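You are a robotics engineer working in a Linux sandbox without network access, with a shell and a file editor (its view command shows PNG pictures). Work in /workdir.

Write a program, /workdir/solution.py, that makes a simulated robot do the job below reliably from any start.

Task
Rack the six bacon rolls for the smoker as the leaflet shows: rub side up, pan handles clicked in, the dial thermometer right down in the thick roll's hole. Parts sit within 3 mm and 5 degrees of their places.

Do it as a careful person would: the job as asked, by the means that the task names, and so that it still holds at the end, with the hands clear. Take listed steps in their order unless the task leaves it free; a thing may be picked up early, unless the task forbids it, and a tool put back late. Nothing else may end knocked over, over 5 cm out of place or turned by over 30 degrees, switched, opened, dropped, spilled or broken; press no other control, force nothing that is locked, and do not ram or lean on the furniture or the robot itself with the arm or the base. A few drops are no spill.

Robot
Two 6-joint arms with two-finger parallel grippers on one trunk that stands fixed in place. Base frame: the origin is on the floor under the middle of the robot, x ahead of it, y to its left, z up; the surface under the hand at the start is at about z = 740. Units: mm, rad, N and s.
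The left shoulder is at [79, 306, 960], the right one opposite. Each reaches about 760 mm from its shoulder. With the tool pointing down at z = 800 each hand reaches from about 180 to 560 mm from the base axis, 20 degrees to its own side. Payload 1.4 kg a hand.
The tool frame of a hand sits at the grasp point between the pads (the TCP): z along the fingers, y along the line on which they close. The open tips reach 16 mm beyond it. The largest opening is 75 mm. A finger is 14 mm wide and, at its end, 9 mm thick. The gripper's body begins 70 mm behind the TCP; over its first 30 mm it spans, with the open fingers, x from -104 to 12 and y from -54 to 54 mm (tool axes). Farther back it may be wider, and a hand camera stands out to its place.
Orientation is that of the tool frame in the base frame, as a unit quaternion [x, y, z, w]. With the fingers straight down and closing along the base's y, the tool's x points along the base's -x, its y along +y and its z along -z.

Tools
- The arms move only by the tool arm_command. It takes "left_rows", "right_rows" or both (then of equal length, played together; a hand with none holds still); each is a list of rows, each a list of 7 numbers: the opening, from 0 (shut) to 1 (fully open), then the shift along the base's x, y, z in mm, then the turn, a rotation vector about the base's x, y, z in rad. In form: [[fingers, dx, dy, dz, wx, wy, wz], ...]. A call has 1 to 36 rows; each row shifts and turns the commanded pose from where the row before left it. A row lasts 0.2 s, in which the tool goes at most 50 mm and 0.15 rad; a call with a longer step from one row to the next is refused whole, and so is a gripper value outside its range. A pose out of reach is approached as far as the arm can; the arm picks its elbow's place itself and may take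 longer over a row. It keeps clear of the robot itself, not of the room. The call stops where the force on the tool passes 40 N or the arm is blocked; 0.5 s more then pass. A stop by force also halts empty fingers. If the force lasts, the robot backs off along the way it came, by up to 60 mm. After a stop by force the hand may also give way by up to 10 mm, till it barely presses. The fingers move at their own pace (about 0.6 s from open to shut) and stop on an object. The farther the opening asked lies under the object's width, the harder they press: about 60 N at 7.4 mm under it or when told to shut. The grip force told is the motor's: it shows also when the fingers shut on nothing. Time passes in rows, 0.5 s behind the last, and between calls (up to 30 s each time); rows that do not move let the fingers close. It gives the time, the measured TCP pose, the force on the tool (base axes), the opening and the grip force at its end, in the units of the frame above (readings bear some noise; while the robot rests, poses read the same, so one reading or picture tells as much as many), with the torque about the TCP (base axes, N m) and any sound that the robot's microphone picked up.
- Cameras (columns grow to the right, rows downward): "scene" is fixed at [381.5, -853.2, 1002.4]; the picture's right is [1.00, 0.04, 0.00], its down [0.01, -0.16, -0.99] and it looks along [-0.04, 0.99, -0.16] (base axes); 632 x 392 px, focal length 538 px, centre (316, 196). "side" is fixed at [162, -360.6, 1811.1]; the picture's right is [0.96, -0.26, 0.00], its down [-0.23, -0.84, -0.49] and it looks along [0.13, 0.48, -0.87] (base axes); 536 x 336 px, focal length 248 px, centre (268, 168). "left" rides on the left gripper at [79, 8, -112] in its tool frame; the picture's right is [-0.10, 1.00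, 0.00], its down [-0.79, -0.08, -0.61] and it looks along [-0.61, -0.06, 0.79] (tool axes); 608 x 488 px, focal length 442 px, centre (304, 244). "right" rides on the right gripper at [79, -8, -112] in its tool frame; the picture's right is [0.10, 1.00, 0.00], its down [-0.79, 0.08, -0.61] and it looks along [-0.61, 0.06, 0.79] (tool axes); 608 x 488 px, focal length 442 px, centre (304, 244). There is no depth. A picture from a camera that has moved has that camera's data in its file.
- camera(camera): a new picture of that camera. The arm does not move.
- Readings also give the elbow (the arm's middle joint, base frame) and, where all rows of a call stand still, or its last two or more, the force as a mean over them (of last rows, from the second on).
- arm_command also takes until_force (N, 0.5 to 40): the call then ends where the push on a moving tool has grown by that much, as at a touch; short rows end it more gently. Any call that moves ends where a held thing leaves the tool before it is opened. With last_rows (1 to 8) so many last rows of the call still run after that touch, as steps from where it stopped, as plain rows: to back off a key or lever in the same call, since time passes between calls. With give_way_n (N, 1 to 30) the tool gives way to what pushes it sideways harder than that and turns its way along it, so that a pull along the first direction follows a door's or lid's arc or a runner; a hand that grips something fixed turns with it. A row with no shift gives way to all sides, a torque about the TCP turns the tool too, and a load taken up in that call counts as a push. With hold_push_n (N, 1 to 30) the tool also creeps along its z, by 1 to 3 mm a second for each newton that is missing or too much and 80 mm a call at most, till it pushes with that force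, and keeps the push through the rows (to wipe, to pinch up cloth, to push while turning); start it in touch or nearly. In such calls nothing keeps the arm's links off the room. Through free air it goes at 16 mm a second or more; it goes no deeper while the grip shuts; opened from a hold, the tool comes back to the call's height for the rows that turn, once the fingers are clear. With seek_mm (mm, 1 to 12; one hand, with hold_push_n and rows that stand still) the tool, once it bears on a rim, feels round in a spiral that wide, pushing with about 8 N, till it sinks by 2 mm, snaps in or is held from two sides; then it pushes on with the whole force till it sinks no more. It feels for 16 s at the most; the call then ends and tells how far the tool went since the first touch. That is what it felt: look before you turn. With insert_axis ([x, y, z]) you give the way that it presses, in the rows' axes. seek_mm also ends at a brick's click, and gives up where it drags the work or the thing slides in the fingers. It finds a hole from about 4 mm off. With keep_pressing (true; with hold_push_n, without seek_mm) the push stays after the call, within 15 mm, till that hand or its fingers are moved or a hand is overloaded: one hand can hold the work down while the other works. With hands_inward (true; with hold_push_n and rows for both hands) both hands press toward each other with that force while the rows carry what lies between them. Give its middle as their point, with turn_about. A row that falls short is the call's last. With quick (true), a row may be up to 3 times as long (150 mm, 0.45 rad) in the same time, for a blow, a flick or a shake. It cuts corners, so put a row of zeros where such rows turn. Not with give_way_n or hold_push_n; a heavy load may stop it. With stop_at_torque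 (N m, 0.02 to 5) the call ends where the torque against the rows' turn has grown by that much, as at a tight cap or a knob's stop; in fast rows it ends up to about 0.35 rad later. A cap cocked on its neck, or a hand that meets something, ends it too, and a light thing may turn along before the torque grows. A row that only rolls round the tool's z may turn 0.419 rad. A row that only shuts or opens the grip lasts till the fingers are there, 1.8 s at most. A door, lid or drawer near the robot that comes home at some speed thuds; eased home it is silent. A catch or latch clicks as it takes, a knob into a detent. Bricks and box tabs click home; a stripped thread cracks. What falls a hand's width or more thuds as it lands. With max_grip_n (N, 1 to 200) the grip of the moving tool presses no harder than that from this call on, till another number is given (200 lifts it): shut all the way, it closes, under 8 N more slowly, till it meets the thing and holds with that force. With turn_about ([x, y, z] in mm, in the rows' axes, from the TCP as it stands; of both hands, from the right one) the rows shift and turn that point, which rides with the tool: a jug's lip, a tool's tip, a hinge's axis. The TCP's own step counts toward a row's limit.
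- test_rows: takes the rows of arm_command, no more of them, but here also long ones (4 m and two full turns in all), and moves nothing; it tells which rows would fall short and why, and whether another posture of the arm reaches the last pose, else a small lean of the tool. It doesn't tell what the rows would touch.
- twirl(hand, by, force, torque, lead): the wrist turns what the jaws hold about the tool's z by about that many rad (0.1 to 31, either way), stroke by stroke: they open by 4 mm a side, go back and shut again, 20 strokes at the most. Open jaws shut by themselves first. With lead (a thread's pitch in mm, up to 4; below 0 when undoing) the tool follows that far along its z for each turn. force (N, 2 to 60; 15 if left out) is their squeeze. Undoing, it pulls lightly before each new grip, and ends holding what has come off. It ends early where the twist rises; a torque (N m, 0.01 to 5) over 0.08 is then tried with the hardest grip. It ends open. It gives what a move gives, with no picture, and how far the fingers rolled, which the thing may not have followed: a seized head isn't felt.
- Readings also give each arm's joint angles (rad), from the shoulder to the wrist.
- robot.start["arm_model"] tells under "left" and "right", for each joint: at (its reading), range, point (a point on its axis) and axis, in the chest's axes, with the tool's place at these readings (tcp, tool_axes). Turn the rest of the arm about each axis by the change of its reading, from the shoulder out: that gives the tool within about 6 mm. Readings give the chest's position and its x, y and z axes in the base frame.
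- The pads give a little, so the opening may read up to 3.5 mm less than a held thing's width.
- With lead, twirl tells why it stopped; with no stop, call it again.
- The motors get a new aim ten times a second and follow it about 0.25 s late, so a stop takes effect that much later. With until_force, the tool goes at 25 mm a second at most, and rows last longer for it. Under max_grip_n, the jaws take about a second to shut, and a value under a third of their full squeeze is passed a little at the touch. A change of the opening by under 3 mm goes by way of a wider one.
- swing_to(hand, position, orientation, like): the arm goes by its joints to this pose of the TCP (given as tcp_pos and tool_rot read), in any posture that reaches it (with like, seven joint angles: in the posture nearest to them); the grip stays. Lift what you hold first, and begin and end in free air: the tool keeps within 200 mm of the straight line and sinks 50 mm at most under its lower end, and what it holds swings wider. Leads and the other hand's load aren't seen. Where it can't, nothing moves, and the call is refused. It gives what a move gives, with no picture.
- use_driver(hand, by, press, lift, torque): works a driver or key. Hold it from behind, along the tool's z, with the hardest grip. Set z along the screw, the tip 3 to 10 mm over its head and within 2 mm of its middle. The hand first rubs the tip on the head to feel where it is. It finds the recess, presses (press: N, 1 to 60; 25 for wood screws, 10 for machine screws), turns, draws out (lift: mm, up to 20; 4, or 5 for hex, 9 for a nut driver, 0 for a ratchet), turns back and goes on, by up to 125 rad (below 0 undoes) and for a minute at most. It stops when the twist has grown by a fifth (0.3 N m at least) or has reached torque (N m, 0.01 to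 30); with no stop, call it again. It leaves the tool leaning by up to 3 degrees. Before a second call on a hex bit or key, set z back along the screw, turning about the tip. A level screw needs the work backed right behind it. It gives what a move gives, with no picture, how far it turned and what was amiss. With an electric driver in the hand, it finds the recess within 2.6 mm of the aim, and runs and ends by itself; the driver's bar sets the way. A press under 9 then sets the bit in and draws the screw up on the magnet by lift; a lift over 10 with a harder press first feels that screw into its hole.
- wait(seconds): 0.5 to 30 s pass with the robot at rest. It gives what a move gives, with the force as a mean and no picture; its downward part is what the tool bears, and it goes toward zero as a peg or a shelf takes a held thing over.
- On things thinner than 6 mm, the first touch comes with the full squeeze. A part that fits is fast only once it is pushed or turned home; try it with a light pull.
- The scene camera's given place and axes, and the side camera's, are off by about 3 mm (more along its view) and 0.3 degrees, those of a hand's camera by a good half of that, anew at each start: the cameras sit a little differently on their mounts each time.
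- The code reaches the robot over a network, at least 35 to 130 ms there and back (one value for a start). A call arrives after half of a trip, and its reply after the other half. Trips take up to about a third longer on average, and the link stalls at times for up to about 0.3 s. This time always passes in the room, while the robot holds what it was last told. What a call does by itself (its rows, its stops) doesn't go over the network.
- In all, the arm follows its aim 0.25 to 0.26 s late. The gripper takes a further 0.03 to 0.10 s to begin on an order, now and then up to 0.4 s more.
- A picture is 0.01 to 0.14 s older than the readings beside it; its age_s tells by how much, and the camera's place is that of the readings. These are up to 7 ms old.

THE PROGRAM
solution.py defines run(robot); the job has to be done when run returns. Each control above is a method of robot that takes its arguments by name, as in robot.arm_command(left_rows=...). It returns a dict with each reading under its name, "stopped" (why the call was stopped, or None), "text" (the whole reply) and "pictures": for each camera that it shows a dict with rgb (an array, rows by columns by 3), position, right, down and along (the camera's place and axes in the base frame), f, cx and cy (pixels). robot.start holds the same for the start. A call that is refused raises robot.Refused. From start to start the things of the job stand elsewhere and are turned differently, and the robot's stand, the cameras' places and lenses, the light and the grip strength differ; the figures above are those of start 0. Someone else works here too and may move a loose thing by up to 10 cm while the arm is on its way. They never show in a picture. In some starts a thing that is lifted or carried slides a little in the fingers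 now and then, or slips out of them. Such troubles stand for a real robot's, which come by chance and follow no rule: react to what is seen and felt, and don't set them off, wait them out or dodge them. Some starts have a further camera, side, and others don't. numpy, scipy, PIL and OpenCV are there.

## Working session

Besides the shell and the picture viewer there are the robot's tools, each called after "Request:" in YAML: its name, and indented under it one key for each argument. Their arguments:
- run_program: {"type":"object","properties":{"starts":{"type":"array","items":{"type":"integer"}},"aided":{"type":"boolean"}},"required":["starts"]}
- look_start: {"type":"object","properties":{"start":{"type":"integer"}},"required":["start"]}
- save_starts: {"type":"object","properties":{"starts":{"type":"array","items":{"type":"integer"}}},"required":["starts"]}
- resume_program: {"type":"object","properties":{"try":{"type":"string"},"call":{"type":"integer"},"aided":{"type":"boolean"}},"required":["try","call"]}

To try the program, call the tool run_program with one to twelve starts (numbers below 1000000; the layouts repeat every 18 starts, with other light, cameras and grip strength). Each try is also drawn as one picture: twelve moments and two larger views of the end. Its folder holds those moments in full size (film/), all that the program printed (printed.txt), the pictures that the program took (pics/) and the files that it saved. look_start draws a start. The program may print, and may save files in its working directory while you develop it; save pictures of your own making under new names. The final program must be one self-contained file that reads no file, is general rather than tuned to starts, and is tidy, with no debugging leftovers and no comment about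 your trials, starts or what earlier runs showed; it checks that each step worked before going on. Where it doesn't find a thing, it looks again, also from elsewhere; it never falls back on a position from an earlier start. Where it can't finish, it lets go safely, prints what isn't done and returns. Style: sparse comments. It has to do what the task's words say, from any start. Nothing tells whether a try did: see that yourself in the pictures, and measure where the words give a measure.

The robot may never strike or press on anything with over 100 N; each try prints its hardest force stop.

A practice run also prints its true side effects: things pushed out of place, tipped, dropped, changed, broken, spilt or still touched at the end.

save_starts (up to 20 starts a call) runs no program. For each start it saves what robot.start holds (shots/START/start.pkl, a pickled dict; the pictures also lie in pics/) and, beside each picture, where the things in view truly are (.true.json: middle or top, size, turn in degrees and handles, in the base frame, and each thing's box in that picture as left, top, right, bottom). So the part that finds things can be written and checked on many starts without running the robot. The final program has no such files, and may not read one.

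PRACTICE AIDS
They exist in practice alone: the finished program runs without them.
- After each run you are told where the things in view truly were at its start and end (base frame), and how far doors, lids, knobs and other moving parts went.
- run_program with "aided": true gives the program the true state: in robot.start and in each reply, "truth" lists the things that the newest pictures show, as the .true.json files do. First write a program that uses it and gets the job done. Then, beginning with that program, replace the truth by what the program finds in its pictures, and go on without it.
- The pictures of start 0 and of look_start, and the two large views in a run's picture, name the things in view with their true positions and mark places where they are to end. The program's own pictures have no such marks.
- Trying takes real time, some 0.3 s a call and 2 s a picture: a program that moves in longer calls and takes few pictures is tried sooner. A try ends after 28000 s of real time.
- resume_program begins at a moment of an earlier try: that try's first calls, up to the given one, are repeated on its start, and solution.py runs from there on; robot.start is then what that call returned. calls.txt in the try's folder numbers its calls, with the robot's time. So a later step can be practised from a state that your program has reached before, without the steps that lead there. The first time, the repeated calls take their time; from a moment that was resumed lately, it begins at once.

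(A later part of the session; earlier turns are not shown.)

```bash
cd /workdir && cat src/g_job.py
```

```text
# ---------------------------------------------------------------- picking and placing

class Worker(Hands):
    def locate(self, thing):
        """Looks at a thing from other sides, and searches for it if it is not there."""
        before, last = [], thing.pose
        for _ in range(2):
            if thing.lost or self.look_at(thing, before):
                break
        else:
            thing.lost = True
        if thing.lost:
            self.search(last[:3, 3], kin(thing.shape))

    def approach(self, hand, goal, *things):
        """Travels to goal() and makes sure that the things which it rests on are still there."""
        first = goal()
        self.travel(hand, first)
        seen = self.see(hand)
        found = any(seen.get(thing) for thing in things)
        if not found:
            self.locate(things[0])
        far, angle = gap(first, goal())
        if any(t.lost for t in self.world.things) and not self.world.held(hand):
            raise Mishap("something has moved")
        if far > 20 or angle > .2:
            raise Mishap(f"the {things[0].shape.name} has moved")
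        if not found:
            self.travel(hand, goal())
            self.see(hand)

    def watch(self, hand, thing, strict=False):
        """Takes a picture in which the thing must not be missing, or if strict, must be seen."""
        seen = self.see(hand)
        if not seen.get(thing, not strict):
            thing.lost = True
            thing.misses += thing not in seen
            raise Mishap(f"the {thing.shape.name} is gone")
        return seen

    def way_in(self, thing, hand, tool, width):
        """The opening, and the direction in the tool frame, that leave the fingers most room."""
        world, openings = self.world, open_for(width, np.array([14, 11, 8]))
        clear = world.clearance(apply(tool, [hand_points(hand, o) for o in openings]), thing)
        opening = openings[np.minimum(clear, 3).round().argmax()]
        ways = ry(np.radians([0, 12, -12, 24, -24]))[:, :3, 2]
        tools = tool @ pose(p=np.linspace(-10 * ways, -RUN_UP * ways, 7))
        clear = world.clearance(apply(tools.reshape(-1, 4, 4), hand_points(hand, opening)))
        room = np.minimum(clear, 8).reshape(7, -1).sum(0) - 4 * abs(ways[:, 0])
        q = world.joints_for(hand, tools[-1])
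        fair = (joint_room(q) > min(joint_room(q[0]), .1) - .02) & allowed(hand, q)
        return opening, ways[np.where(fair, room, -np.inf).argmax()]

    def pick(self, thing, hand, grasp, width):
        world, shape = self.world, thing.shape
        opening, way = self.way_in(thing, hand, thing.pose @ grasp, width)
        self.fingers[hand] = opening / FULL_OPENING
        self.last_goal = hand, thing.pose @ grasp
        self.approach(hand, lambda: thing.pose @ grasp @ pose(p=-RUN_UP * way), thing)
        for distance in (25, 0):
            self.settle(hand, thing.pose @ grasp @ pose(p=-distance * way), 2)
            self.watch(hand, thing, strict=thing.misses < 2)
        self.settle(hand, thing.pose @ grasp, 1.2)
        self.set_fingers(hand, 0, max_grip_n=shape.squeeze)
        if abs(self.width(hand) + 1.5 - width) > 3 + width / 6:
            self.set_fingers(hand, opening)
            thing.lost = True
            raise Mishap(f"missed the {shape.name}")
        up = thing.pose[:3, 2] if shape.plugs and thing.pose[2, 2] > .9 else np.array(UP)
        world.hand_over(thing, hand)
        thing.width = self.width(hand)
        if self.move(hand, pose(p=lift(shape) * up) @ world.tool(hand), pace=6):
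            raise Mishap(f"the {shape.name} is caught")
        A = adjoint(inv(world.in_tool(thing)))
        world.loosen(thing, A @ CLOSING @ A.T)
        self.see(hand)

    def nudge(self, roll, hand, tool, way):
        """Pushes a roll along with shut fingers."""
        world, grasp = self.world, inv(roll.pose) @ tool
        self.fingers[hand], self.last_goal = 0, (hand, tool)
        self.approach(hand, lambda: roll.pose @ grasp @ shift(z=-RUN_UP), roll)
        self.settle(hand, roll.pose @ grasp, 2.5)
        roll.pose = pose(p=way) @ roll.pose
        world.loosen(roll, world.slack(roll, 3))
        self.move(hand, pose(p=SHORT_OF * unit(way)) @ roll.pose @ grasp, pace=4, until_force=12)
        self.move(hand, pose(p=-8 * unit(way)) @ world.tool(hand) @ shift(z=-RUN_UP), pace=8)
        self.set_fingers(hand, FULL_OPENING)
        self.locate(roll)

    def tool_over(self, thing, place, height):
        return place.pose(height) @ inv(self.world.in_tool(thing))

    def off(self, thing, place):
        """How far the thing's feet are beside their place, and how far above it."""
        miss = apply(inv(place.anchor.pose) @ self.world.where(thing), place.feet(thing.shape))
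        miss -= apply(place.offset, place.feet(thing.shape))
        return norm(miss[:, :2]).max(), miss[:, 2].mean()

    def line_up(self, thing, place, height, tolerance):
        for _ in range(3):
            feet = apply(self.world.in_tool(thing), place.feet(thing.shape))
            self.settle(thing.holder, self.tool_over(thing, place, height), .8 * tolerance, feet)
            seen = self.watch(thing.holder, place.anchor)
            aside, above = self.off(thing, place)
            if seen.get(thing) and aside < tolerance and abs(above - height) < 2.5:
                return

    def lower(self, thing, place, height):
        """Goes down without correcting for what stops it. Gives the height that it got to."""
        self.move(thing.holder, self.tool_over(thing, place, height), pace=3, touching=True)
        return self.off(thing, place)[1]

    def lay(self, thing, place):
        """Brings a thing to just over its place, so that it drags nothing; True if it is there."""
        high, low = (RACK.depth + 4, 2) if thing.shape is RACK else (10, 3)
        self.line_up(thing, place, high, 2.5)
        self.line_up(thing, place, low, 1.2 if place.final else 2.5)
        return self.off(thing, place)[1] < low + 4

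    def plug(self, thing, place):
        """Pushes a thing's pins right down into their holes; True if that worked."""
        depth = thing.shape.depth + place.deeper
        for _ in range(3):
            self.line_up(thing, place, depth + 4, 1)
            self.sounds.clear()
            if self.lower(thing, place, depth - 8) < depth - 3.5:
                for push in (-5, -9, -13):
                    down = push + 2.5 < self.lower(thing, place, push) < 1.5
                    if self.clicked() if thing.shape is HANDLE else down:
                        return True
            self.move(thing.holder, self.tool_over(thing, place, depth + 8), pace=4)
            self.world.loosen(thing, self.world.slack(thing, 1))
            self.see(thing.holder)
        return False

    def clicked(self):
        return self.sounds[-1:] == ["snap"]

    def put(self, thing, place, *landmarks):
        world, shape, hand = self.world, thing.shape, thing.holder
        world.loosen(thing, world.slack(thing, .15))
        self.last_goal = hand, self.tool_over(thing, place, 0)
        self.approach(hand, lambda: self.tool_over(thing, place, shape.depth + place.deeper + 30),
                      place.anchor, *landmarks)
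        if not (self.plug if shape.plugs and place.offset[2, 2] > .9 else self.lay)(thing, place):
            raise Mishap(f"the {shape.name} does not go down")
        if place.anchor.shape is THICK:
            world.loosen(place.anchor, world.slack(place.anchor, 1))
        self.let_go(hand)
        if place.final and not shape.plugs:
            world.rests(thing, place.anchor, place.offset[2, 3])

    def let_go(self, hand):
        thing, tool = self.world.held(hand), self.world.tool(hand)
        self.world.hand_over(thing, None)
        self.set_fingers(hand, max(self.width(hand) + (6.5 if thing.shape is SLIM else 9), 36))
        self.move(hand, tool @ shift(z=-60), pace=8)
        self.world.loosen(thing, self.world.slack(thing, .7))
        thing.lost = thing.shape in ROLLS and thing.pose[2, 2] < .95
        if not self.see(hand).get(thing):
            self.locate(thing)

    def back_off(self):
        if self.last_goal:
            self.world.sore[self.last_goal[0]].append(self.last_goal[1])
        self.last_goal = None
        for hand in SIDE.keys() - self.parked:
            tool = self.world.tool(hand)
            if tool[2, 3] < TABLE + 150:
                with suppress(Mishap):
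                    away = shift(z=40) @ tool if self.world.held(hand) else tool @ shift(z=-50)
                    self.move(hand, away, pace=8)


# ---------------------------------------------------------------- the job

@dataclass(eq=False)
class Slot:
    name: str
    shape: Shape
    offset: np.ndarray          # in the pan, or for the thermometer in the thick roll
    on: "Slot" = None
    limit: float = .73          # share of the allowed miss that is put up with at first


LAST_LIMIT = .86                # and once the later steps have begun
LEAN = .045
ROW = 60.4
FAR_RACK = Slot("far rack", RACK, shift(ROW, 0, PAN_FLOOR), limit=.63)
NEAR_RACK = Slot("near rack", RACK, shift(-ROW, 0, PAN_FLOOR), limit=.63)
THICK_ROLL = Slot("thick roll", THICK, shift(-ROW, 0, 41), NEAR_RACK)
STEPS = [[FAR_RACK, NEAR_RACK],
         [Slot("far right roll", SLIM, shift(ROW, -78, 36), FAR_RACK),
          Slot("far middle roll", SLIM, shift(ROW, 0, 36), FAR_RACK),
          Slot("far left roll", SLIM, shift(ROW, 78, 36), FAR_RACK),
          Slot("near right roll", SLIM, shift(-ROW, -78, 36), NEAR_RACK),
          Slot("near left roll", SLIM, shift(-ROW, 78, 36), NEAR_RACK)],
         [THICK_ROLL],
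         [Slot("thermometer", THERMOMETER, shift(z=HOLE_TOP + 81 - THERMOMETER.depth), THICK_ROLL)],
         [Slot("left handle", HANDLE, shift(0, 139, 8 + GRIP)),
          Slot("right handle", HANDLE, shift(0, -139, 8 + GRIP))]]
SLOTS = sum(STEPS, [])


class Job(Worker):
    def __init__(self, robot):
        super().__init__(robot)
        self.done, self.tries = {}, Counter()

    @property
    def pan(self):
        return self.world.all(PAN)[0]

    def survey(self):
        world = self.world
        for hand in SIDE:
            self.park(hand)
        self.search(np.array([420, 0]), [PAN])
        self.face_pan()
        # The table begins before the pan, and the leaflet leans back behind it.
        world.edge = self.pan.pose[0, 3] - 215
        world.fences.append((np.array([[100, 0, 150, 100, 380, 150, 0]], float),
                             shift(*self.pan.pose[:2, 3], TABLE) @ shift(200) @ ry(.45)))
        for hand, wanted in (("left", (ROLLS, [THERMOMETER], [MEAT_BOARD])),
                             ("right", ([RACK], [HANDLE], [RACK_BOARD]))):
            self.calibrate(hand)
            self.search(self.pan.pose[:2, 3] + (0, 330 * SIDE[hand]), *wanted)

    def calibrate(self, hand):
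        """Learns an arm's errors from how the pan looks."""
        before, matched = [], 0
        while matched < 2 and len(before) < 8:
            matched += bool(self.look_at(self.pan, before, [PAN], hands=[hand]))
        self.face_pan()

    def face_pan(self):
        if self.pan.pose[0, 0] < 0:
            self.world.reframe(self.pan, rz(np.pi))

    def find_lost(self):
        """Searches for what has been moved. What was in the pan has gone along with it."""
        world, pan = self.world, self.pan
        if pan.lost or any(t.lost for t in self.done.values()):
            old = pan.pose
            self.locate(pan)
            self.face_pan()
            if gap(old, pan.pose)[0] > 8:
                for thing in self.done.values():
                    if thing.lost or self.miss(thing, self.slot_of(thing)) > 2:
                        world.reset(thing, pan.pose @ inv(old) @ thing.pose, world.slack(thing, 3))
        for thing in world.things:
            if thing.lost:
                self.locate(thing)
        self.face_pan()

    def slot_of(self, thing):
        return next(slot for slot in self.done if self.done[slot] is thing)

    def targets(self, slot, final=True, share=.5):
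        if slot.shape is THERMOMETER:
            # It stands loosely in the hole, so it is set in leaning towards its place in the pan.
            roll, = self.world.all(THICK)
            x, y, _ = (inv(roll.pose) @ self.pan.pose @ THICK_ROLL.offset)[:3, 3]
            lean = twist(np.r_[0, 0, 0, LEAN * unit(np.array([-y, x, 0]))])
            return [Place(roll, lean @ slot.offset @ M, final) for M in rz(degrees(0, 345, 15))]
        offset = slot.offset
        if slot.on in self.done:
            # A roll goes this share of the way from its place in the pan to that on the rack.
            rack = inv(self.pan.pose) @ self.done[slot.on].pose
            cradle = rack @ (0, offset[1, 3] * np.sign(rack[1, 1]), 0, 1)
            offset = shift(*np.clip(cradle - offset[:, 3], -4, 4)[:2] * share) @ offset
        return [Place(self.pan, offset @ M, final) for M in HEADINGS[:1 + slot.shape.two_way]]

    def in_the_way(self, slot):
        """The loose things that reach into a slot, the farthest from it first."""
        M = self.targets(slot)[0].pose()
        points = apply(M, slot.shape.hull)
        things = [t for t in self.movable() if t not in self.done.values()
                  and box_distance(apply(inv(t.pose), points), t.shape.boxes).min() < 0]
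        return sorted(things, key=lambda t: -gap(t.pose, M)[0])

    def fits(self, thing, slot):
        return thing.shape is slot.shape and all(t is thing for t in self.in_the_way(slot))

    def movable(self):
        return [t for t in self.world.things
                if t.shape.grasps is not None and not (t.holder or t.lost)]

    def rider(self, thing):
        """The topmost thing that lies on this one, if there is any."""
        reach = (*abs(thing.shape.hull).max(0)[:2] + 5, 140)
        above = [t for t in self.movable() if t.pose[2, 3] > thing.pose[2, 3] + 15
                 and all(abs((inv(thing.pose) @ t.pose)[:3, 3]) < reach)]
        return not thing.shape.plugs and max(above, key=lambda t: t.pose[2, 3], default=None)

    def spare_places(self, thing, slot):
        """Where a thing can be set down, to be taken anew or by the other hand."""
        world, shape = self.world, thing.shape
        places = [place for other in SLOTS if shape.two_way and other is not slot
                  and other not in self.done and self.fits(thing, other)
                  for place in self.targets(other, final=False)]
        for board in world.all(RACK_BOARD if shape.two_way else MEAT_BOARD):
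            if shape is HANDLE:
                other, = (t.pose[:3, 3] for t in world.all(HANDLE) if t is not thing)
                places += [Place(board, M)
                           for M in chain(pose(p=HANDLE_BLOCKS + (0, 0, GRIP - 22)), QUARTERS[1::2])
                           if norm(other - (board.pose @ M)[:3, 3]) > 60]
            elif shape is THERMOMETER:
                spins = rz(degrees(0, 330, 30))
                places += [Place(board, shift(*BLOCK[:2], 99) @ M, deeper=30) for M in spins]
                places += free_places(world, thing, board, ry(np.pi / 2) @ spins, cost=STEP_COST)
            else:
                places += free_places(world, thing, board)
        return places

    def righting_places(self, thing):
        """Places at which a roll is more upright; from a small tilt it rolls back by itself."""
        stances = np.vstack([rx(degrees(-75, 75, 15)), ry(np.radians([90, -90]))])
        places = [place for board in self.world.all(MEAT_BOARD)
                  for place in free_places(self.world, thing, board, stances, drop=6)]
        for place in places:
            place.cost = 60 * max(np.arccos(place.offset[2, 2]) - .45, 0)
        return places

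    def plan(self, thing, slot, choose):
        """The next move towards a slot, or with None to anywhere out of the way."""
        world = self.world
        if thing.shape in ROLLS and world.where(thing)[2, 2] < .7:
            return self.relay(thing, self.righting_places(thing), (), choose)
        if slot is None or not self.fits(thing, slot):
            return self.relay(thing, self.spare_places(thing, slot), (), choose)
        choice = choose(Plan(world, thing, self.targets(slot)))
        if choice[0] > 2 * STEP_COST:
            return self.relay(thing, self.targets(slot), self.spare_places(thing, slot), choose)
        return choice

    def relay(self, thing, goals, stops, choose):
        """Plans with ever smaller margins till there is a good way."""
        choices = []
        for leeway in range(3):
            cost, *how = choose(Plan(self.world, thing, goals, stops, leeway))
            choices.append((cost + LEEWAY_COST * leeway, *how))
            best = min(choices, key=lambda choice: choice[0])
            if best[0] < LEEWAY_COST * (leeway + 1):
                break
        return best

    def miss(self, thing, slot):
        """How far a thing is off a slot, as a share of what is allowed."""
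        if slot.shape.plugs:
            aside, above = min(self.off(thing, place) for place in self.targets(slot))
            return max(aside / 7, abs(above) / 3.5)
        misses = []
        for share in (0, 1):
            places = np.array([place.pose() for place in self.targets(slot, share=share)])
            far, angle = gap(places, self.world.where(thing))
            misses.append(np.maximum(far / 3, angle / np.radians(5)).min())
        return max(misses)

    def in_place(self, thing, slot, limit):
        """Whether a thing sits well enough; in doubt, it is looked at from other sides."""
        limit, before = min(limit + .05 * self.tries[slot], 1.15), []
        while self.miss(thing, slot) > limit and len(before) < 2:
            if self.look_at(thing, before) is None:
                break
        return self.miss(thing, slot) < limit

    def take_one(self, things, slot):
        """Picks up the thing that is the easiest to bring to the slot."""
        def effort(thing):
            return (min(Plan(self.world, thing, self.targets(slot)).pick()[0], LEEWAY_COST)
                    + gap(thing.pose, self.pan.pose)[0] / 40)

        if len(things) > 1:
            things.sort(key=effort)
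        least, best = np.inf, None
        for thing in things:
            cost, *how = self.plan(thing, slot, Plan.pick)
            if cost < least:
                least, best = cost, (thing, *how)
            if least < 2.5 * STEP_COST:
                break
        if least > 1.5 * STEP_COST and things[0].shape in ROLLS:
            ways = [way for t in (best[:1] if best else things) for way in nudges(self.world, t)]
            gain, *how = max(ways, key=lambda way: way[0], default=[0])
            if gain > STEP_COST:
                return self.nudge(*how)
        if not best:
            self.tries[slot] += 3
            self.locate(things[0])
            raise Mishap(f"found no way to take the {things[0].shape.name}")
        self.done = {s: t for s, t in self.done.items() if t is not best[0]}
        return self.pick(*best)

    def set_down(self, thing, slot):
        cost, place = self.plan(thing, slot, Plan.put)
        if cost == np.inf:
            cost, place = self.plan(thing, None, Plan.put)
        if cost == np.inf:
            raise Stuck(f"found no place for the {thing.shape.name}")
        landmarks = [t for t in self.world.things
                     if t is not thing and not t.lost and place.anchor.shape is not THICK
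                     and (t in self.done.values()) == (place.anchor is self.pan)]
        self.put(thing, place, *landmarks)
        if place.final:
            sits = self.in_place(thing, slot, slot.limit)
            if slot.on:
                self.check(slot.on, LAST_LIMIT)
            if not sits or thing.shape is HANDLE and not self.clicked():
                raise Mishap("it does not sit right")
            self.done[slot] = thing

    def check(self, slot, limit):
        if not self.in_place(self.done[slot], slot, limit):
            print(f"{slot.name}: it is out of place")
            del self.done[slot]

    def work_on(self, slot):
        world = self.world
        self.find_lost()
        if self.tries[slot] % 5 == 4:
            for hand in SIDE:
                self.calibrate(hand)
            self.find_lost()
        if not any(t.holder for t in world.things):
            loose = [t for t in world.all(slot.shape) if t not in self.done.values()]
            in_pan = [t for t in loose if abs((inv(self.pan.pose) @ t.pose)[:2, 3]).max() < 160]
            things = self.in_the_way(slot)[:1] or in_pan or loose
            self.take_one([t for t in things if not self.rider(t)] or [self.rider(things[0])], slot)
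        if held := next((t for t in world.things if t.holder), None):
            self.set_down(held, slot)

    def inspect(self, step):
        """Looks over the work so far from both sides, and reopens the slots that are not right."""
        before = []
        for thing in self.done.values():
            self.world.loosen(thing, self.world.slack(thing, .4))
        for hand in SIDE:
            self.look_at(self.pan, before, hands=[hand])
        self.find_lost()
        for slot in list(self.done):
            self.check(slot, slot.limit if slot in step else LAST_LIMIT)

    def finish(self):
        for step in STEPS:
            slots, checked = SLOTS[:SLOTS.index(step[-1]) + 1], False
            while (slot := next((s for s in slots if s not in self.done), None)) or not checked:
                if self.tries[slot] >= 14:
                    raise Stuck("too many tries")
                try:
                    if slot:
                        self.work_on(slot)
                    else:
                        self.inspect(step)
                    checked = not slot
                except Mishap as mishap:
                    print(f"{slot.name if slot else 'check'}: {mishap}")
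                    self.back_off()
                self.tries[slot] += 1

    def leave(self):
        """Sets down whatever is held, and takes the hands away."""
        for hand in SIDE:
            with suppress(Mishap, Stuck):
                if self.world.held(hand):
                    self.set_down(self.world.held(hand), None)
            with suppress(Mishap, Stuck):
                if self.world.held(hand):
                    self.command(hand, np.tile((0, 0, -8, 0, 0, 0), (36, 1)), until_force=12)
                    self.let_go(hand)
        self.back_off()
        for hand in SIDE:
            with suppress(Mishap):
                self.park(hand)


def run(robot):
    job = Job(robot)
    try:
        job.survey()
        job.finish()
    except (Stuck, Mishap) as why:
        print(f"Stopped: {why}. Not done:", ", ".join(s.name for s in SLOTS if s not in job.done))
    job.leave()
```

```bash
cd /workdir && sed -i 's/^LEAN = .045$/LEAN = .045                     # rad; the thermometer'"'"'s play in the hole/' src/g_job.py && grep -n "^LEAN" src/g_job.py && python dev/build.py dev/tail.py && tail -n 60 solution.py | head -70
```

```text
190:LEAN = .045                     # rad; the thermometer's play in the hole
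def match(picture, shape, guess, *a):
    m = _match(picture, shape, guess, *a); MATCHES.append((shape.name, guess, m and (m.pose, m.quality, m.share))); return m
_see = Hands.see
def see(self, hand, *wanted, **k):
    w = self.world; pre = snapshot(w); MATCHES.clear(); t0 = time.process_time(); seen = _see(self, hand, *wanted, **k); tap = self.robot
    LOG['sees'].append(dict(n=tap.n, hand=hand, mount=self.mount[hand], pre=pre, post=snapshot(w), width=self.width(hand), truth=tap.truth, matches=list(MATCHES), wanted=[[s.name for s in ss] for ss in wanted], data={k: v for k, v in tap.data.items() if k != 'rgb'}))
    out = []; pan = w.all(PAN); tp = [t for t in tap.truth or [] if t['name'] == NAMES['pan']]
    if tp: tap.pan = shift(*tp[0]['centre'][:2], TABLE) @ rz(np.radians(tp[0]['yaw'] + 90))
    for t, ok in seen.items():
        M = inv(w.camera(hand)) @ w.where(t); ms = [m[2] for m in MATCHES if m[0] == t.shape.name and m[2] and norm(m[2][0][:3, 3] - M[:3, 3]) < 30]
        s = short(t, w) + ('' if ok else '!!') + (f' {max(m[1] for m in ms):.2f}/{ms[-1][2]:.1f}' + '*' * min(len(ms) - 1, 2) if ms else '')
        tr = [u for u in tap.truth or [] if u['name'] == NAMES[t.shape.name]]
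        if tr and pan and 'pan' in tap.__dict__ and t.shape is not PAN:
            G = tap.pan @ inv(pan[0].pose)
            if G[0, 0] < 0: G = tap.pan @ rz(np.pi) @ inv(pan[0].pose)
            W = G @ w.where(t) @ shift(z=MID.get(t.shape.name, 0)); u = min(tr, key=lambda u: norm(u['centre'] - W[:3, 3])); e = W[:3, 3] - u['centre']
            per = 180 if t.shape.name in ('rack', 'handle') else 360
            ey = 0 if t.shape is THERMOMETER else (np.degrees(np.arctan2(W[1, 0], W[0, 0])) - u['yaw'] - 90 + per / 2) % per - per / 2
            et = np.degrees(np.arccos(min(W[2, 2], 1))) - u['tilt']
            if abs(e).max() > 1.3 or abs(ey) > 1.5 or abs(et) > 2.5 or t.holder: s += f' ({e[0]:.1f},{e[1]:.1f},{e[2]:.1f};{ey:.0f},{et:.0f})'
        out.append(s)
    note(f' #{tap.n} {hand[0]} {time.process_time() - t0:.1f}s', ', '.join(out)); return seen
Hands.see = see
def vd(M): v = untwist(M); return np.r_[v[:3], np.degrees(v[3:])]
def traced(name, say):
    f = getattr(Job, name)
    def g(self, *a, **k):
        note(name.upper(), say(self, *a, **k)); return f(self, *a, **k)
    setattr(Job, name, g)
traced('work_on', lambda s, slot, *a: slot.name)
traced('locate', lambda s, t: short(t, s.world))
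traced('inspect', lambda s, step: step[0].name)
traced('back_off', lambda s: '')
traced('pick', lambda s, t, h, g, w: f'{short(t, s.world)} {h} w={w:.0f} at {t.pose[:3, 3]} z={(t.pose @ g)[:3, 2].round(2).tolist()} y={(t.pose @ g)[:3, 1].round(2).tolist()}')
traced('put', lambda s, t, p, *a: f'{short(t, s.world)} w={s.width(t.holder)} final={p.final} at {p.pose()[:3, 3]} z={(p.pose() @ inv(s.world.in_tool(t)))[:3, 2].round(2).tolist()} intool {s.world.in_tool(t)[:3, 3]}')
_put = Job.put
def put(self, t, p, *a):
    self.robot.cur = (t, p, self)
    try: return _put(self, t, p, *a)
    finally: self.robot.cur = None; note('  => off', vd(inv(p.pose()) @ self.world.where(t)))
Job.put = put
_move = Hands.move
def move(self, hand, tool, *a, **k):
    r = _move(self, hand, tool, *a, **k); cur = self.robot.__dict__.get('cur')
    if cur and cur[0].holder: note(f'     m#{self.robot.n}', vd(inv(cur[1].pose()) @ self.world.where(cur[0])), 'F', self.reply[hand + '_ft_force'])
    return r
Hands.move = move
_run = run
def Mishap_init(s, *a): note('MISHAP', *a); Exception.__init__(s, *a)
Mishap.__init__ = Mishap_init
def run(robot):
    try: _run(Tap(robot))
    except Exception: print(traceback.format_exc())
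    pickle.dump(LOG, open('log.pkl', 'wb'))
_check_arm = World.check_arm
def check_arm(self, picture, pan):
    a = np.trace(self.P); _check_arm(self, picture, pan)
    if np.trace(self.P) > a + 1: note('ARM LOOSENED', picture.hand)
World.check_arm = check_arm
traced('nudge', lambda s, t, h, tool, way: f'{short(t, s.world)} {h} at {t.pose[:3, 3]} by {way} z={tool[:3, 2].round(2).tolist()}')
```

```bash
cd /workdir && cat src/a_base.py src/f_hands.py
```

```text
"""Racks six bacon rolls in the drip pan, sets the thermometer and clicks in the handles.

Known shapes are matched to the hand cameras' pictures. A Kalman filter turns the matches into
poses of the things and into corrections of the arms' readings. Units: mm, rad, N.
"""
import itertools
import re
from collections import Counter
from contextlib import suppress
from dataclasses import dataclass, field

import cv2
import numpy as np
from scipy.ndimage import gaussian_filter1d, maximum_filter1d
from scipy.spatial import ConvexHull
from scipy.spatial.transform import Rotation

TABLE = 740.0
SIDE = {"left": 1, "right": -1}
FULL_OPENING = 75.0


class Stuck(Exception):
    """The job cannot go on."""


# ---------------------------------------------------------------- poses (4 x 4, or stacks of them)

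def pose(R=np.eye(3), p=(0, 0, 0)):
    R, p = np.asarray(R, float), np.asarray(p, float)
    M = np.zeros(np.broadcast_shapes(R.shape[:-2], p.shape[:-1]) + (4, 4))
    M[..., :3, :3], M[..., :3, 3], M[..., 3, 3] = R, p, 1
    return M


def shift(x=0, y=0, z=0):
    return pose(p=(x, y, z))


def turn(axis, angle):
    i, j = (axis + 1) % 3, (axis + 2) % 3
    M = pose(p=np.zeros(np.shape(angle) + (3,)))
    M[..., i, i] = M[..., j, j] = np.cos(angle)
    M[..., j, i], M[..., i, j] = np.sin(angle), -np.sin(angle)
    return M


def rx(angle):
    return turn(0, angle)


def ry(angle):
    return turn(1, angle)


def rz(angle):
    return turn(2, angle)


def degrees(first, last, step):
    return np.radians(np.arange(first, last + step / 2, step))


def inv(M):
    R = M[..., :3, :3].swapaxes(-1, -2)
    return pose(R, -(R @ M[..., :3, 3:])[..., 0])


def apply(M, points):
    return points @ M[..., :3, :3].swapaxes(-1, -2) + M[..., None, :3, 3]


def chain(*stacks):
    """All products of one pose from each stack."""
    out = np.eye(4)[None]
    for stack in stacks:
        out = (out[:, None] @ np.reshape(stack, (-1, 4, 4))).reshape(-1, 4, 4)
    return out


def twist(v):
    v = np.array(v, float)
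    return pose(Rotation.from_rotvec(v[..., 3:]).as_matrix(), v[..., :3])


def untwist(M):
    return np.concatenate([M[..., :3, 3], Rotation.from_matrix(M[..., :3, :3]).as_rotvec()], -1)


def adjoint(M):
    R = M[:3, :3]
    return np.block([[R, np.cross(M[:3, 3], R.T).T], [np.zeros((3, 3)), R]])


def level(M):
    """A pose's place and heading on the floor."""
    return shift(*M[:2, 3]) @ rz(np.arctan2(M[1, 0], M[0, 0]))


def gap(A, B):
    """Distance and angle between two poses."""
    v = untwist(inv(A) @ B)
    return norm(v[..., :3]), norm(v[..., 3:])


def norm(v):
    return np.sqrt(np.einsum("...i,...i", v, v))


def unit(v):
    return v / np.maximum(norm(v), 1e-9)[..., None]


def ramp(x, low, high):
    return np.clip((x - low) / (high - low), 0, 1)


def grid(*axes):
    return np.array(list(itertools.product(*axes)), float)


def box_distance(points, boxes):
    """To the nearest box. A box is its middle, its half size and its corner radius."""
    out = abs(points[..., None, :] - boxes[:, :3]) - boxes[:, 3:6] + boxes[:, 6:]
    return (norm(np.maximum(out, 0)) + np.minimum(out.max(-1), 0) - boxes[:, 6]).min(-1)


def spread(*sigmas):
    return np.diag(np.square(np.hstack(sigmas), dtype=float))


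# ---------------------------------------------------------------- the arms

DOWN = ry(np.pi)
JOINT_LOW = np.array([-2.58, -1.536, 0.58, -1.536, -1.536, -2.059])
JOINT_HIGH = np.array([2.58, 2.059, 3.054, 1.536, 1.536, 2.059])
WRIST_TO_TCP = (43.8, 0, 166.4)
TRUNK = np.array([(0, 0, TABLE, 148, 414, 108, 0)]
                 + [(60, 300 * s, 930, 42, 42, 100, 30) for s in SIDE.values()])
CAMERA = {hand: pose(p=(79, 7.7 * s, -112.4)) @ rz(s * 0.0974) @ ry(-0.6585) @ rz(np.pi / 2)
          for hand, s in SIDE.items()}


def shoulder(hand):
    return np.array([60, 300 * SIDE[hand], 960.0])


def forward(hand, q):
    q = np.moveaxis(q, -1, 0)
    return (shift(*shoulder(hand)) @ rz(q[0]) @ shift(20) @ ry(q[1]) @ shift(z=264) @ ry(q[2])
            @ shift(-60, 0, 245) @ ry(q[3]) @ shift(z=73.9) @ rx(q[4]) @ rz(q[5])
            @ shift(*WRIST_TO_TCP))


def backward(hand, M):
    """Joint angles for tool poses; out of reach, the elbow's angle falls below its limit."""
    wrist = M[..., :3, 3] - M[..., :3, :3] @ WRIST_TO_TCP - shoulder(hand)
    q0 = np.arctan2(wrist[..., 1], wrist[..., 0])
    A = rz(-q0) @ M
    pitch = np.arctan2(A[..., 0, 2], A[..., 2, 2]) % (2 * np.pi)
    r = norm(wrist[..., :2]) - 20 - 73.9 * np.sin(pitch)
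    z = wrist[..., 2] - 73.9 * np.cos(pitch)
    upper, fore = 264, np.hypot(245, 60)
    c = (r * r + z * z - upper ** 2 - fore ** 2) / (2 * upper * fore)
    bend = np.arccos(np.clip(c, -1, 1))
    q1 = np.arctan2(r, z) - np.arctan2(fore * np.sin(bend), upper + fore * np.cos(bend))
    q2 = bend + np.arctan2(60, 245) - 100 * np.maximum(c - 1, 0)
    return np.stack([q0, q1, q2, pitch - q1 - q2, -np.arcsin(np.clip(A[..., 1, 2], -1, 1)),
                     np.arctan2(A[..., 1, 0], A[..., 1, 1])], -1)


def finger_back(z):
    return np.interp(-z, (-16, 30, 52), (-7, -50, -104))


def finger(opening, side, tip):
    """Points on one wedge-shaped finger, in the tool frame."""
    z = np.array([16, 9, 2, -5, -12, -19, -26, -33, -39, -45, -52, -70])
    back, thickness = finger_back(z), np.interp(-z, (-16, 0, 52), (tip, 9, 23))
    return np.vstack([np.c_[x, side * (opening / 2 + y), z] for y in (0 * z, thickness)
                      for x in (7 - np.minimum(z, 0) / 25, back, back / 2)])


def in_fingers(points, opening):
    """Whether points in the tool frame are in the way of the fingers or of the palm."""
    x, y, z = np.moveaxis(points, -1, 0)
    beside = (abs(y) > opening / 2) & (abs(y) < opening / 2 + 30)
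    return (z < 19) & (x < 14) & (x > finger_back(z) - 8) & (beside | (z < -55))


def hand_points(hand, opening):
    palm = grid(np.linspace(-104, 12, 6), np.linspace(-56, 56, 6), [-70])
    wrist = np.vstack([grid((-104, -46, 12), (-56, 0, 56), (-100, -135)),
                       grid((-89, -44, 1), (-45, 0, 45), (-170, -205))])
    camera = apply(CAMERA[hand], grid((-22, 0, 22), (-20, 0, 20), (-24, 4)))
    return np.vstack([finger(opening, 1, 9), finger(opening, -1, 9), palm, wrist, camera])


def joint_room(q):
    return np.minimum(q - JOINT_LOW, JOINT_HIGH - q).min(-1)


def allowed(hand, q):
    """Whether hand and wrist keep off the trunk, and the wrist off the table's things."""
    tools, points = forward(hand, q), hand_points(hand, 70)
    axes = rz(q[:, 0]) @ ry(q[:, 1:4].sum(1))
    wrist = apply(tools, -np.array([WRIST_TO_TCP]))
    wrist = np.hstack([wrist, wrist - 73.9 * axes[:, None, :3, 2]])
    out = (box_distance(wrist, TRUNK).min(1) > 62) & (wrist[:, 1, 2] > TABLE + 150)
    near = out & (tools[:, 0, 3] < 360)
    corners = points[ConvexHull(points).vertices]
    out[near] = box_distance(apply(tools[near], corners), TRUNK).min(1) > 21
    return out


# ---------------------------------------------------------------- moving and looking

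class Mishap(Exception):
    """A step went wrong and is to be tried anew."""


PARKED = {hand: shift(260, 430 * s, 1000) @ rz(.6 * s) @ DOWN for hand, s in SIDE.items()}


def camera_pose(data):
    u, _, v = np.linalg.svd(np.c_[data["right"], data["down"], data["along"]])
    return pose(u @ v, data["position"])


class Hands:
    def __init__(self, robot):
        self.robot, self.world = robot, World()
        self.fingers = {hand: 1.0 for hand in SIDE}
        self.parked, self.sounds, self.last_goal = set(), [], None
        self.take(robot.start)
        # Where each tool would read if its joints did not stick.
        self.aim = {hand: self.reading(hand) for hand in SIDE}
        self.ordered = {hand: np.zeros(3) for hand in SIDE}     # the sum of all rows' shifts
        self.mount = {hand: inv(self.reading(hand)) @ camera_pose(robot.start["pictures"][hand])
                      for hand in SIDE}

    def take(self, reply):
        self.reply = reply
        self.sounds += re.findall("snap|pop", str(reply.get("heard")))
        for hand in SIDE:
            self.world.moved(hand, backward(hand, self.reading(hand)))

    def reading(self, hand):
        return pose(Rotation.from_quat(self.reply[hand + "_tool_rot"]).as_matrix(),
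                    self.reply[hand + "_tcp_pos"])

    def width(self, hand):
        return self.reply[hand + "_gripper_width"]

    def command(self, hand, steps, **options):
        """Plays rows of shifts and turns. Gives why they stopped, if they did."""
        self.parked.discard(hand)
        for first in range(0, len(steps), 36):
            rows = [[self.fingers[hand], *map(float, step)] for step in steps[first:first + 36]]
            try:
                self.take(self.robot.arm_command(**{hand + "_rows": rows}, **options))
            except self.robot.Refused as refusal:
                self.aim[hand] = self.reading(hand)
                raise Mishap(str(refusal)) from None
            self.ordered[hand] += np.sum(rows, 0)[1:4]
            stopped, thing = self.reply["stopped"], self.world.held(hand)
            if stopped:
                self.aim[hand] = self.reading(hand)
            if thing and ("left the tool" in str(stopped) or self.width(hand) < thing.width / 2):
                self.world.hand_over(thing, None)
                self.aim[hand], thing.lost = self.reading(hand), True
                raise Mishap(f"the {thing.shape.name} slipped out")
            if stopped:
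                return stopped
        return None

    def follow(self, hand, path, pace, touching=False, **options):
        """Goes through poses as the arm reads them, gently at both ends."""
        path = np.concatenate([self.aim[hand][None], path])
        far, angle = gap(path[:-1], path[1:])
        length = np.r_[0, np.cumsum(np.maximum(far / pace, angle / min(.11, pace / 250)) + 1e-6)]
        count = int(length[-1] + 1 + (length[-1] > 2))
        weights = np.minimum(1, np.minimum(np.arange(count), np.arange(count)[::-1]) / 2 + .5)
        marks = np.r_[0, np.cumsum(weights)] / weights.sum() * length[-1]
        i = np.searchsorted(length, marks).clip(1, len(path) - 1)
        part = (marks - length[i - 1]) / (length[i] - length[i - 1])
        poses = path[i - 1] @ twist(untwist(inv(path[i - 1]) @ path[i]) * part[:, None])
        turns = poses[1:, :3, :3] @ poses[:-1, :3, :3].swapaxes(1, 2)
        steps = np.c_[np.diff(poses[:, :3, 3], axis=0), Rotation.from_matrix(turns).as_rotvec()]
        self.aim[hand] = path[-1]
        stopped = self.command(hand, np.vstack([steps, np.zeros(6)]), **options)
        if not touching:
            short = untwist(inv(self.reading(hand)) @ self.aim[hand])
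            self.aim[hand] = self.reading(hand) @ twist(short * min(.5, 1 / (norm(short) + .01)))
        return stopped

    def move(self, hand, tool, pace=12, **options):
        """Goes straight to a true pose of the tool."""
        q = self.world.joints_for(hand, tool)
        if joint_room(q) < -.06:
            raise Mishap("out of reach")
        return self.follow(hand, forward(hand, q)[None], pace, **options)

    def settle(self, hand, tool, tolerance, points=np.zeros((1, 3))):
        """Repeats a move till these points of the tool are there, but pushes on no hindrance."""
        lags = []
        while True:
            now = self.world.tool(hand)
            miss = norm((apply(now, points) - apply(tool, points)) * (1, 1, min(tolerance / 2, 1)))
            if miss.max() < tolerance and gap(now, tool)[1] < .02 or len(lags) == 7:
                break
            if lags and norm(lags[-1] - lags[0]) > 5:
                self.command(hand, [(*np.clip(lags[0] - lags[-1], -9, 9), 0, 0, 0)])
                break
            stopped = self.move(hand, tool, 8, until_force=18)
            if stopped or norm(np.array(self.reply[hand + "_ft_force"])) > 16:
                raise Mishap("the hand met something")
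            lags.append(self.ordered[hand] - self.reading(hand)[:3, 3])
        if miss.max() > tolerance + 3:
            raise Mishap("the hand does not get there")

    def set_fingers(self, hand, opening, **options):
        self.fingers[hand] = float(np.clip(opening / FULL_OPENING, 0, 1))
        self.command(hand, np.zeros((1, 6)), **options)

    def body(self, hand):
        """Points on the gripper and on what it holds, in the tool frame."""
        points, thing = hand_points(hand, self.width(hand)), self.world.held(hand)
        if thing:
            points = np.vstack([points, apply(self.world.in_tool(thing), thing.shape.hull)])
        return points

    def travel(self, hand, tool):
        """Goes over everything in the way to a true pose, with the other arm out of the way."""
        world = self.world
        for other in SIDE.keys() - self.parked - {hand}:
            self.park(other)
        self.swing(hand, world.joints_for(hand, tool))

    def swing(self, hand, end):
        world, body, best = self.world, self.body(hand), None
        for rise in (0, 30, 60, 100, 150, 200):
            q = joint_path(world.joints[hand], end, rise)
            tools = world.tool(hand, q)
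            clear = world.clearance(apply(tools, body))
            gone = norm(tools[:, None, :3, 3] - tools[[0, -1], :3, 3])
            spare = (clear - np.minimum((clear[[0, -1]] - 1 + gone / 6).min(1), 24)).min()
            if best is None or spare > best[0]:
                best = spare, q
            if spare >= 0:
                break
        if self.follow(hand, forward(hand, best[1][1:]), 26 if world.held(hand) else 38):
            raise Mishap("the arm met something")

    def park(self, hand):
        self.swing(hand, backward(hand, PARKED[hand]))
        self.parked.add(hand)

    def see(self, hand, *wanted, thorough=False):
        """Takes a picture, follows up the known things, and searches it for the wanted shapes."""
        data = self.robot.camera(camera=hand)["pictures"][hand]
        self.world.moved(hand, backward(hand, camera_pose(data) @ inv(self.mount[hand])))
        picture = Picture(data, hand, self.width(hand))
        seen = self.world.track(picture) if self.world.sure_of(hand) else {}
        for shapes in wanted:
            self.world.discover(picture, shapes, seen, thorough)
        return seen

    def look(self, hands, target, points, weights, distances, before, thing=None):
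        """Goes where a camera sees the most of the weighted points, from a new side if it can."""
        world, best = self.world, None
        skip = [t for t in world.things if t.holder or t is thing]
        frames, halves = world.blockers(np.eye(4), skip)
        for hand in hands:
            lens = Lens(self.robot.start["pictures"][hand], hand, self.width(hand))
            tools = vantages(hand, target, distances)
            q = world.joints_for(hand, tools)
            ok = (joint_room(q) > .05) & allowed(hand, q)
            if ok.any():
                body = apply(tools[ok], self.body(hand))
                ok[ok] = (world.clearance(body) > 29) & (body[..., 2].min(1) > TABLE + 125)
            if not ok.any():
                continue
            tools, q, cameras = tools[ok], q[ok], tools[ok] @ CAMERA[hand]
            X, rays = apply(inv(cameras), points), unit(cameras[:, None, :3, 3] - points)
            shown = (lens.shows(X, 12 if thing else 30) * ramp(-X[..., 2], -750, -400)
                     * ramp(rays[..., 2], .35, .8))
            for row, sight, camera in zip(shown, X, cameras):
                row[row > 0] *= ~hidden(sight[row > 0], frames @ camera, halves)
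            score = shown @ weights / weights.sum() * (1 - .04 * norm(q - world.joints[hand]))
            score *= (300 / norm(X).mean(1)) ** .3
            for old in before:
                far, angle = gap(old, tools)
                score *= 1 - .8 * np.exp(-(far / 150) ** 2 - (angle / .7) ** 2)
            k = score.argmax()
            if best is None or score[k] > best[0]:
                best = score[k], hand, tools[k], shown[k]
        if best is None:
            return None, np.zeros(len(points))
        _, hand, tool, shown = best
        self.travel(hand, tool)
        before.append(tool)
        return hand, shown

    def look_at(self, thing, before, *wanted, hands=None):
        M = self.world.where(thing)
        points = apply(M, thing.shape.hull)
        size = np.ptp(thing.shape.hull, axis=0).max()
        for hand in hands or sorted(SIDE, key=lambda h: (h in self.parked, -SIDE[h] * M[1, 3])):
            if self.look([hand], points.mean(0), points, np.ones(len(points)),
                         np.array([160, 210, 260]) + .6 * size, before, thing)[0]:
                return self.see(hand, *wanted, thorough=True).get(thing)
        return None

    def search(self, near, *wanted):
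        """Looks over the table from a spot outward till all things of these shapes are known."""
        def missing():
            return [s for shapes in wanted for s in shapes
                    if sum(not t.lost for t in self.world.all(s)) < s.count]

        def around(spot, radius):
            return 1 / (1 + (norm(cells[:, :2] - spot[:2]) / radius) ** 4)

        world, before = self.world, []
        cells = grid(np.arange(world.edge + 45, 730, 30), np.arange(-660, 680, 30), [TABLE + 25])
        unseen, thorough = np.ones(len(cells)), False
        for _ in range(40):
            if thing := next((t for t in world.things if t.doubts), None):
                thing.doubts += 1
                self.look_at(thing, before, kin(thing.shape))
                if thing.lost or thing.doubts > 3 or not thing.doubts and world.floats(thing):
                    thing.lost, thing.doubts = True, 0
                continue
            if not (lacking := missing()):
                return
            homes = [M[:3, 3] for shape in lacking if shape.plugs for M in world.hints(shape)]
            weights = unseen * (.02 + around(near, 170) + sum(4 * around(p, 70) for p in homes))
            crowd = np.exp(-(norm(cells[:, None] - cells) / 110) ** 2) @ weights
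            target = cells[crowd.argmax()]
            hands = [h for h in SIDE if SIDE[h] * target[1] > -150 and world.sure_of(h)]
            hand, shown = self.look(hands or list(SIDE), target, cells, weights, (330, 420), before)
            unseen *= 1 - np.maximum(.85 * shown ** .5, .5 * (norm(cells - target) < 100))
            count = sum(not t.lost for t in world.things)
            if hand:
                self.see(hand, *[s for s in wanted if set(s) & set(lacking)], thorough=thorough)
            if not thorough and count >= sum(not t.lost for t in world.things):
                unseen[:], thorough = 1, True
        world.things = [t for t in world.things if not (t.lost and t.shape in BOARDS)]
        if needed := [s.name for s in missing() if s not in BOARDS]:
            raise Stuck("not found: " + ", ".join(needed))
```

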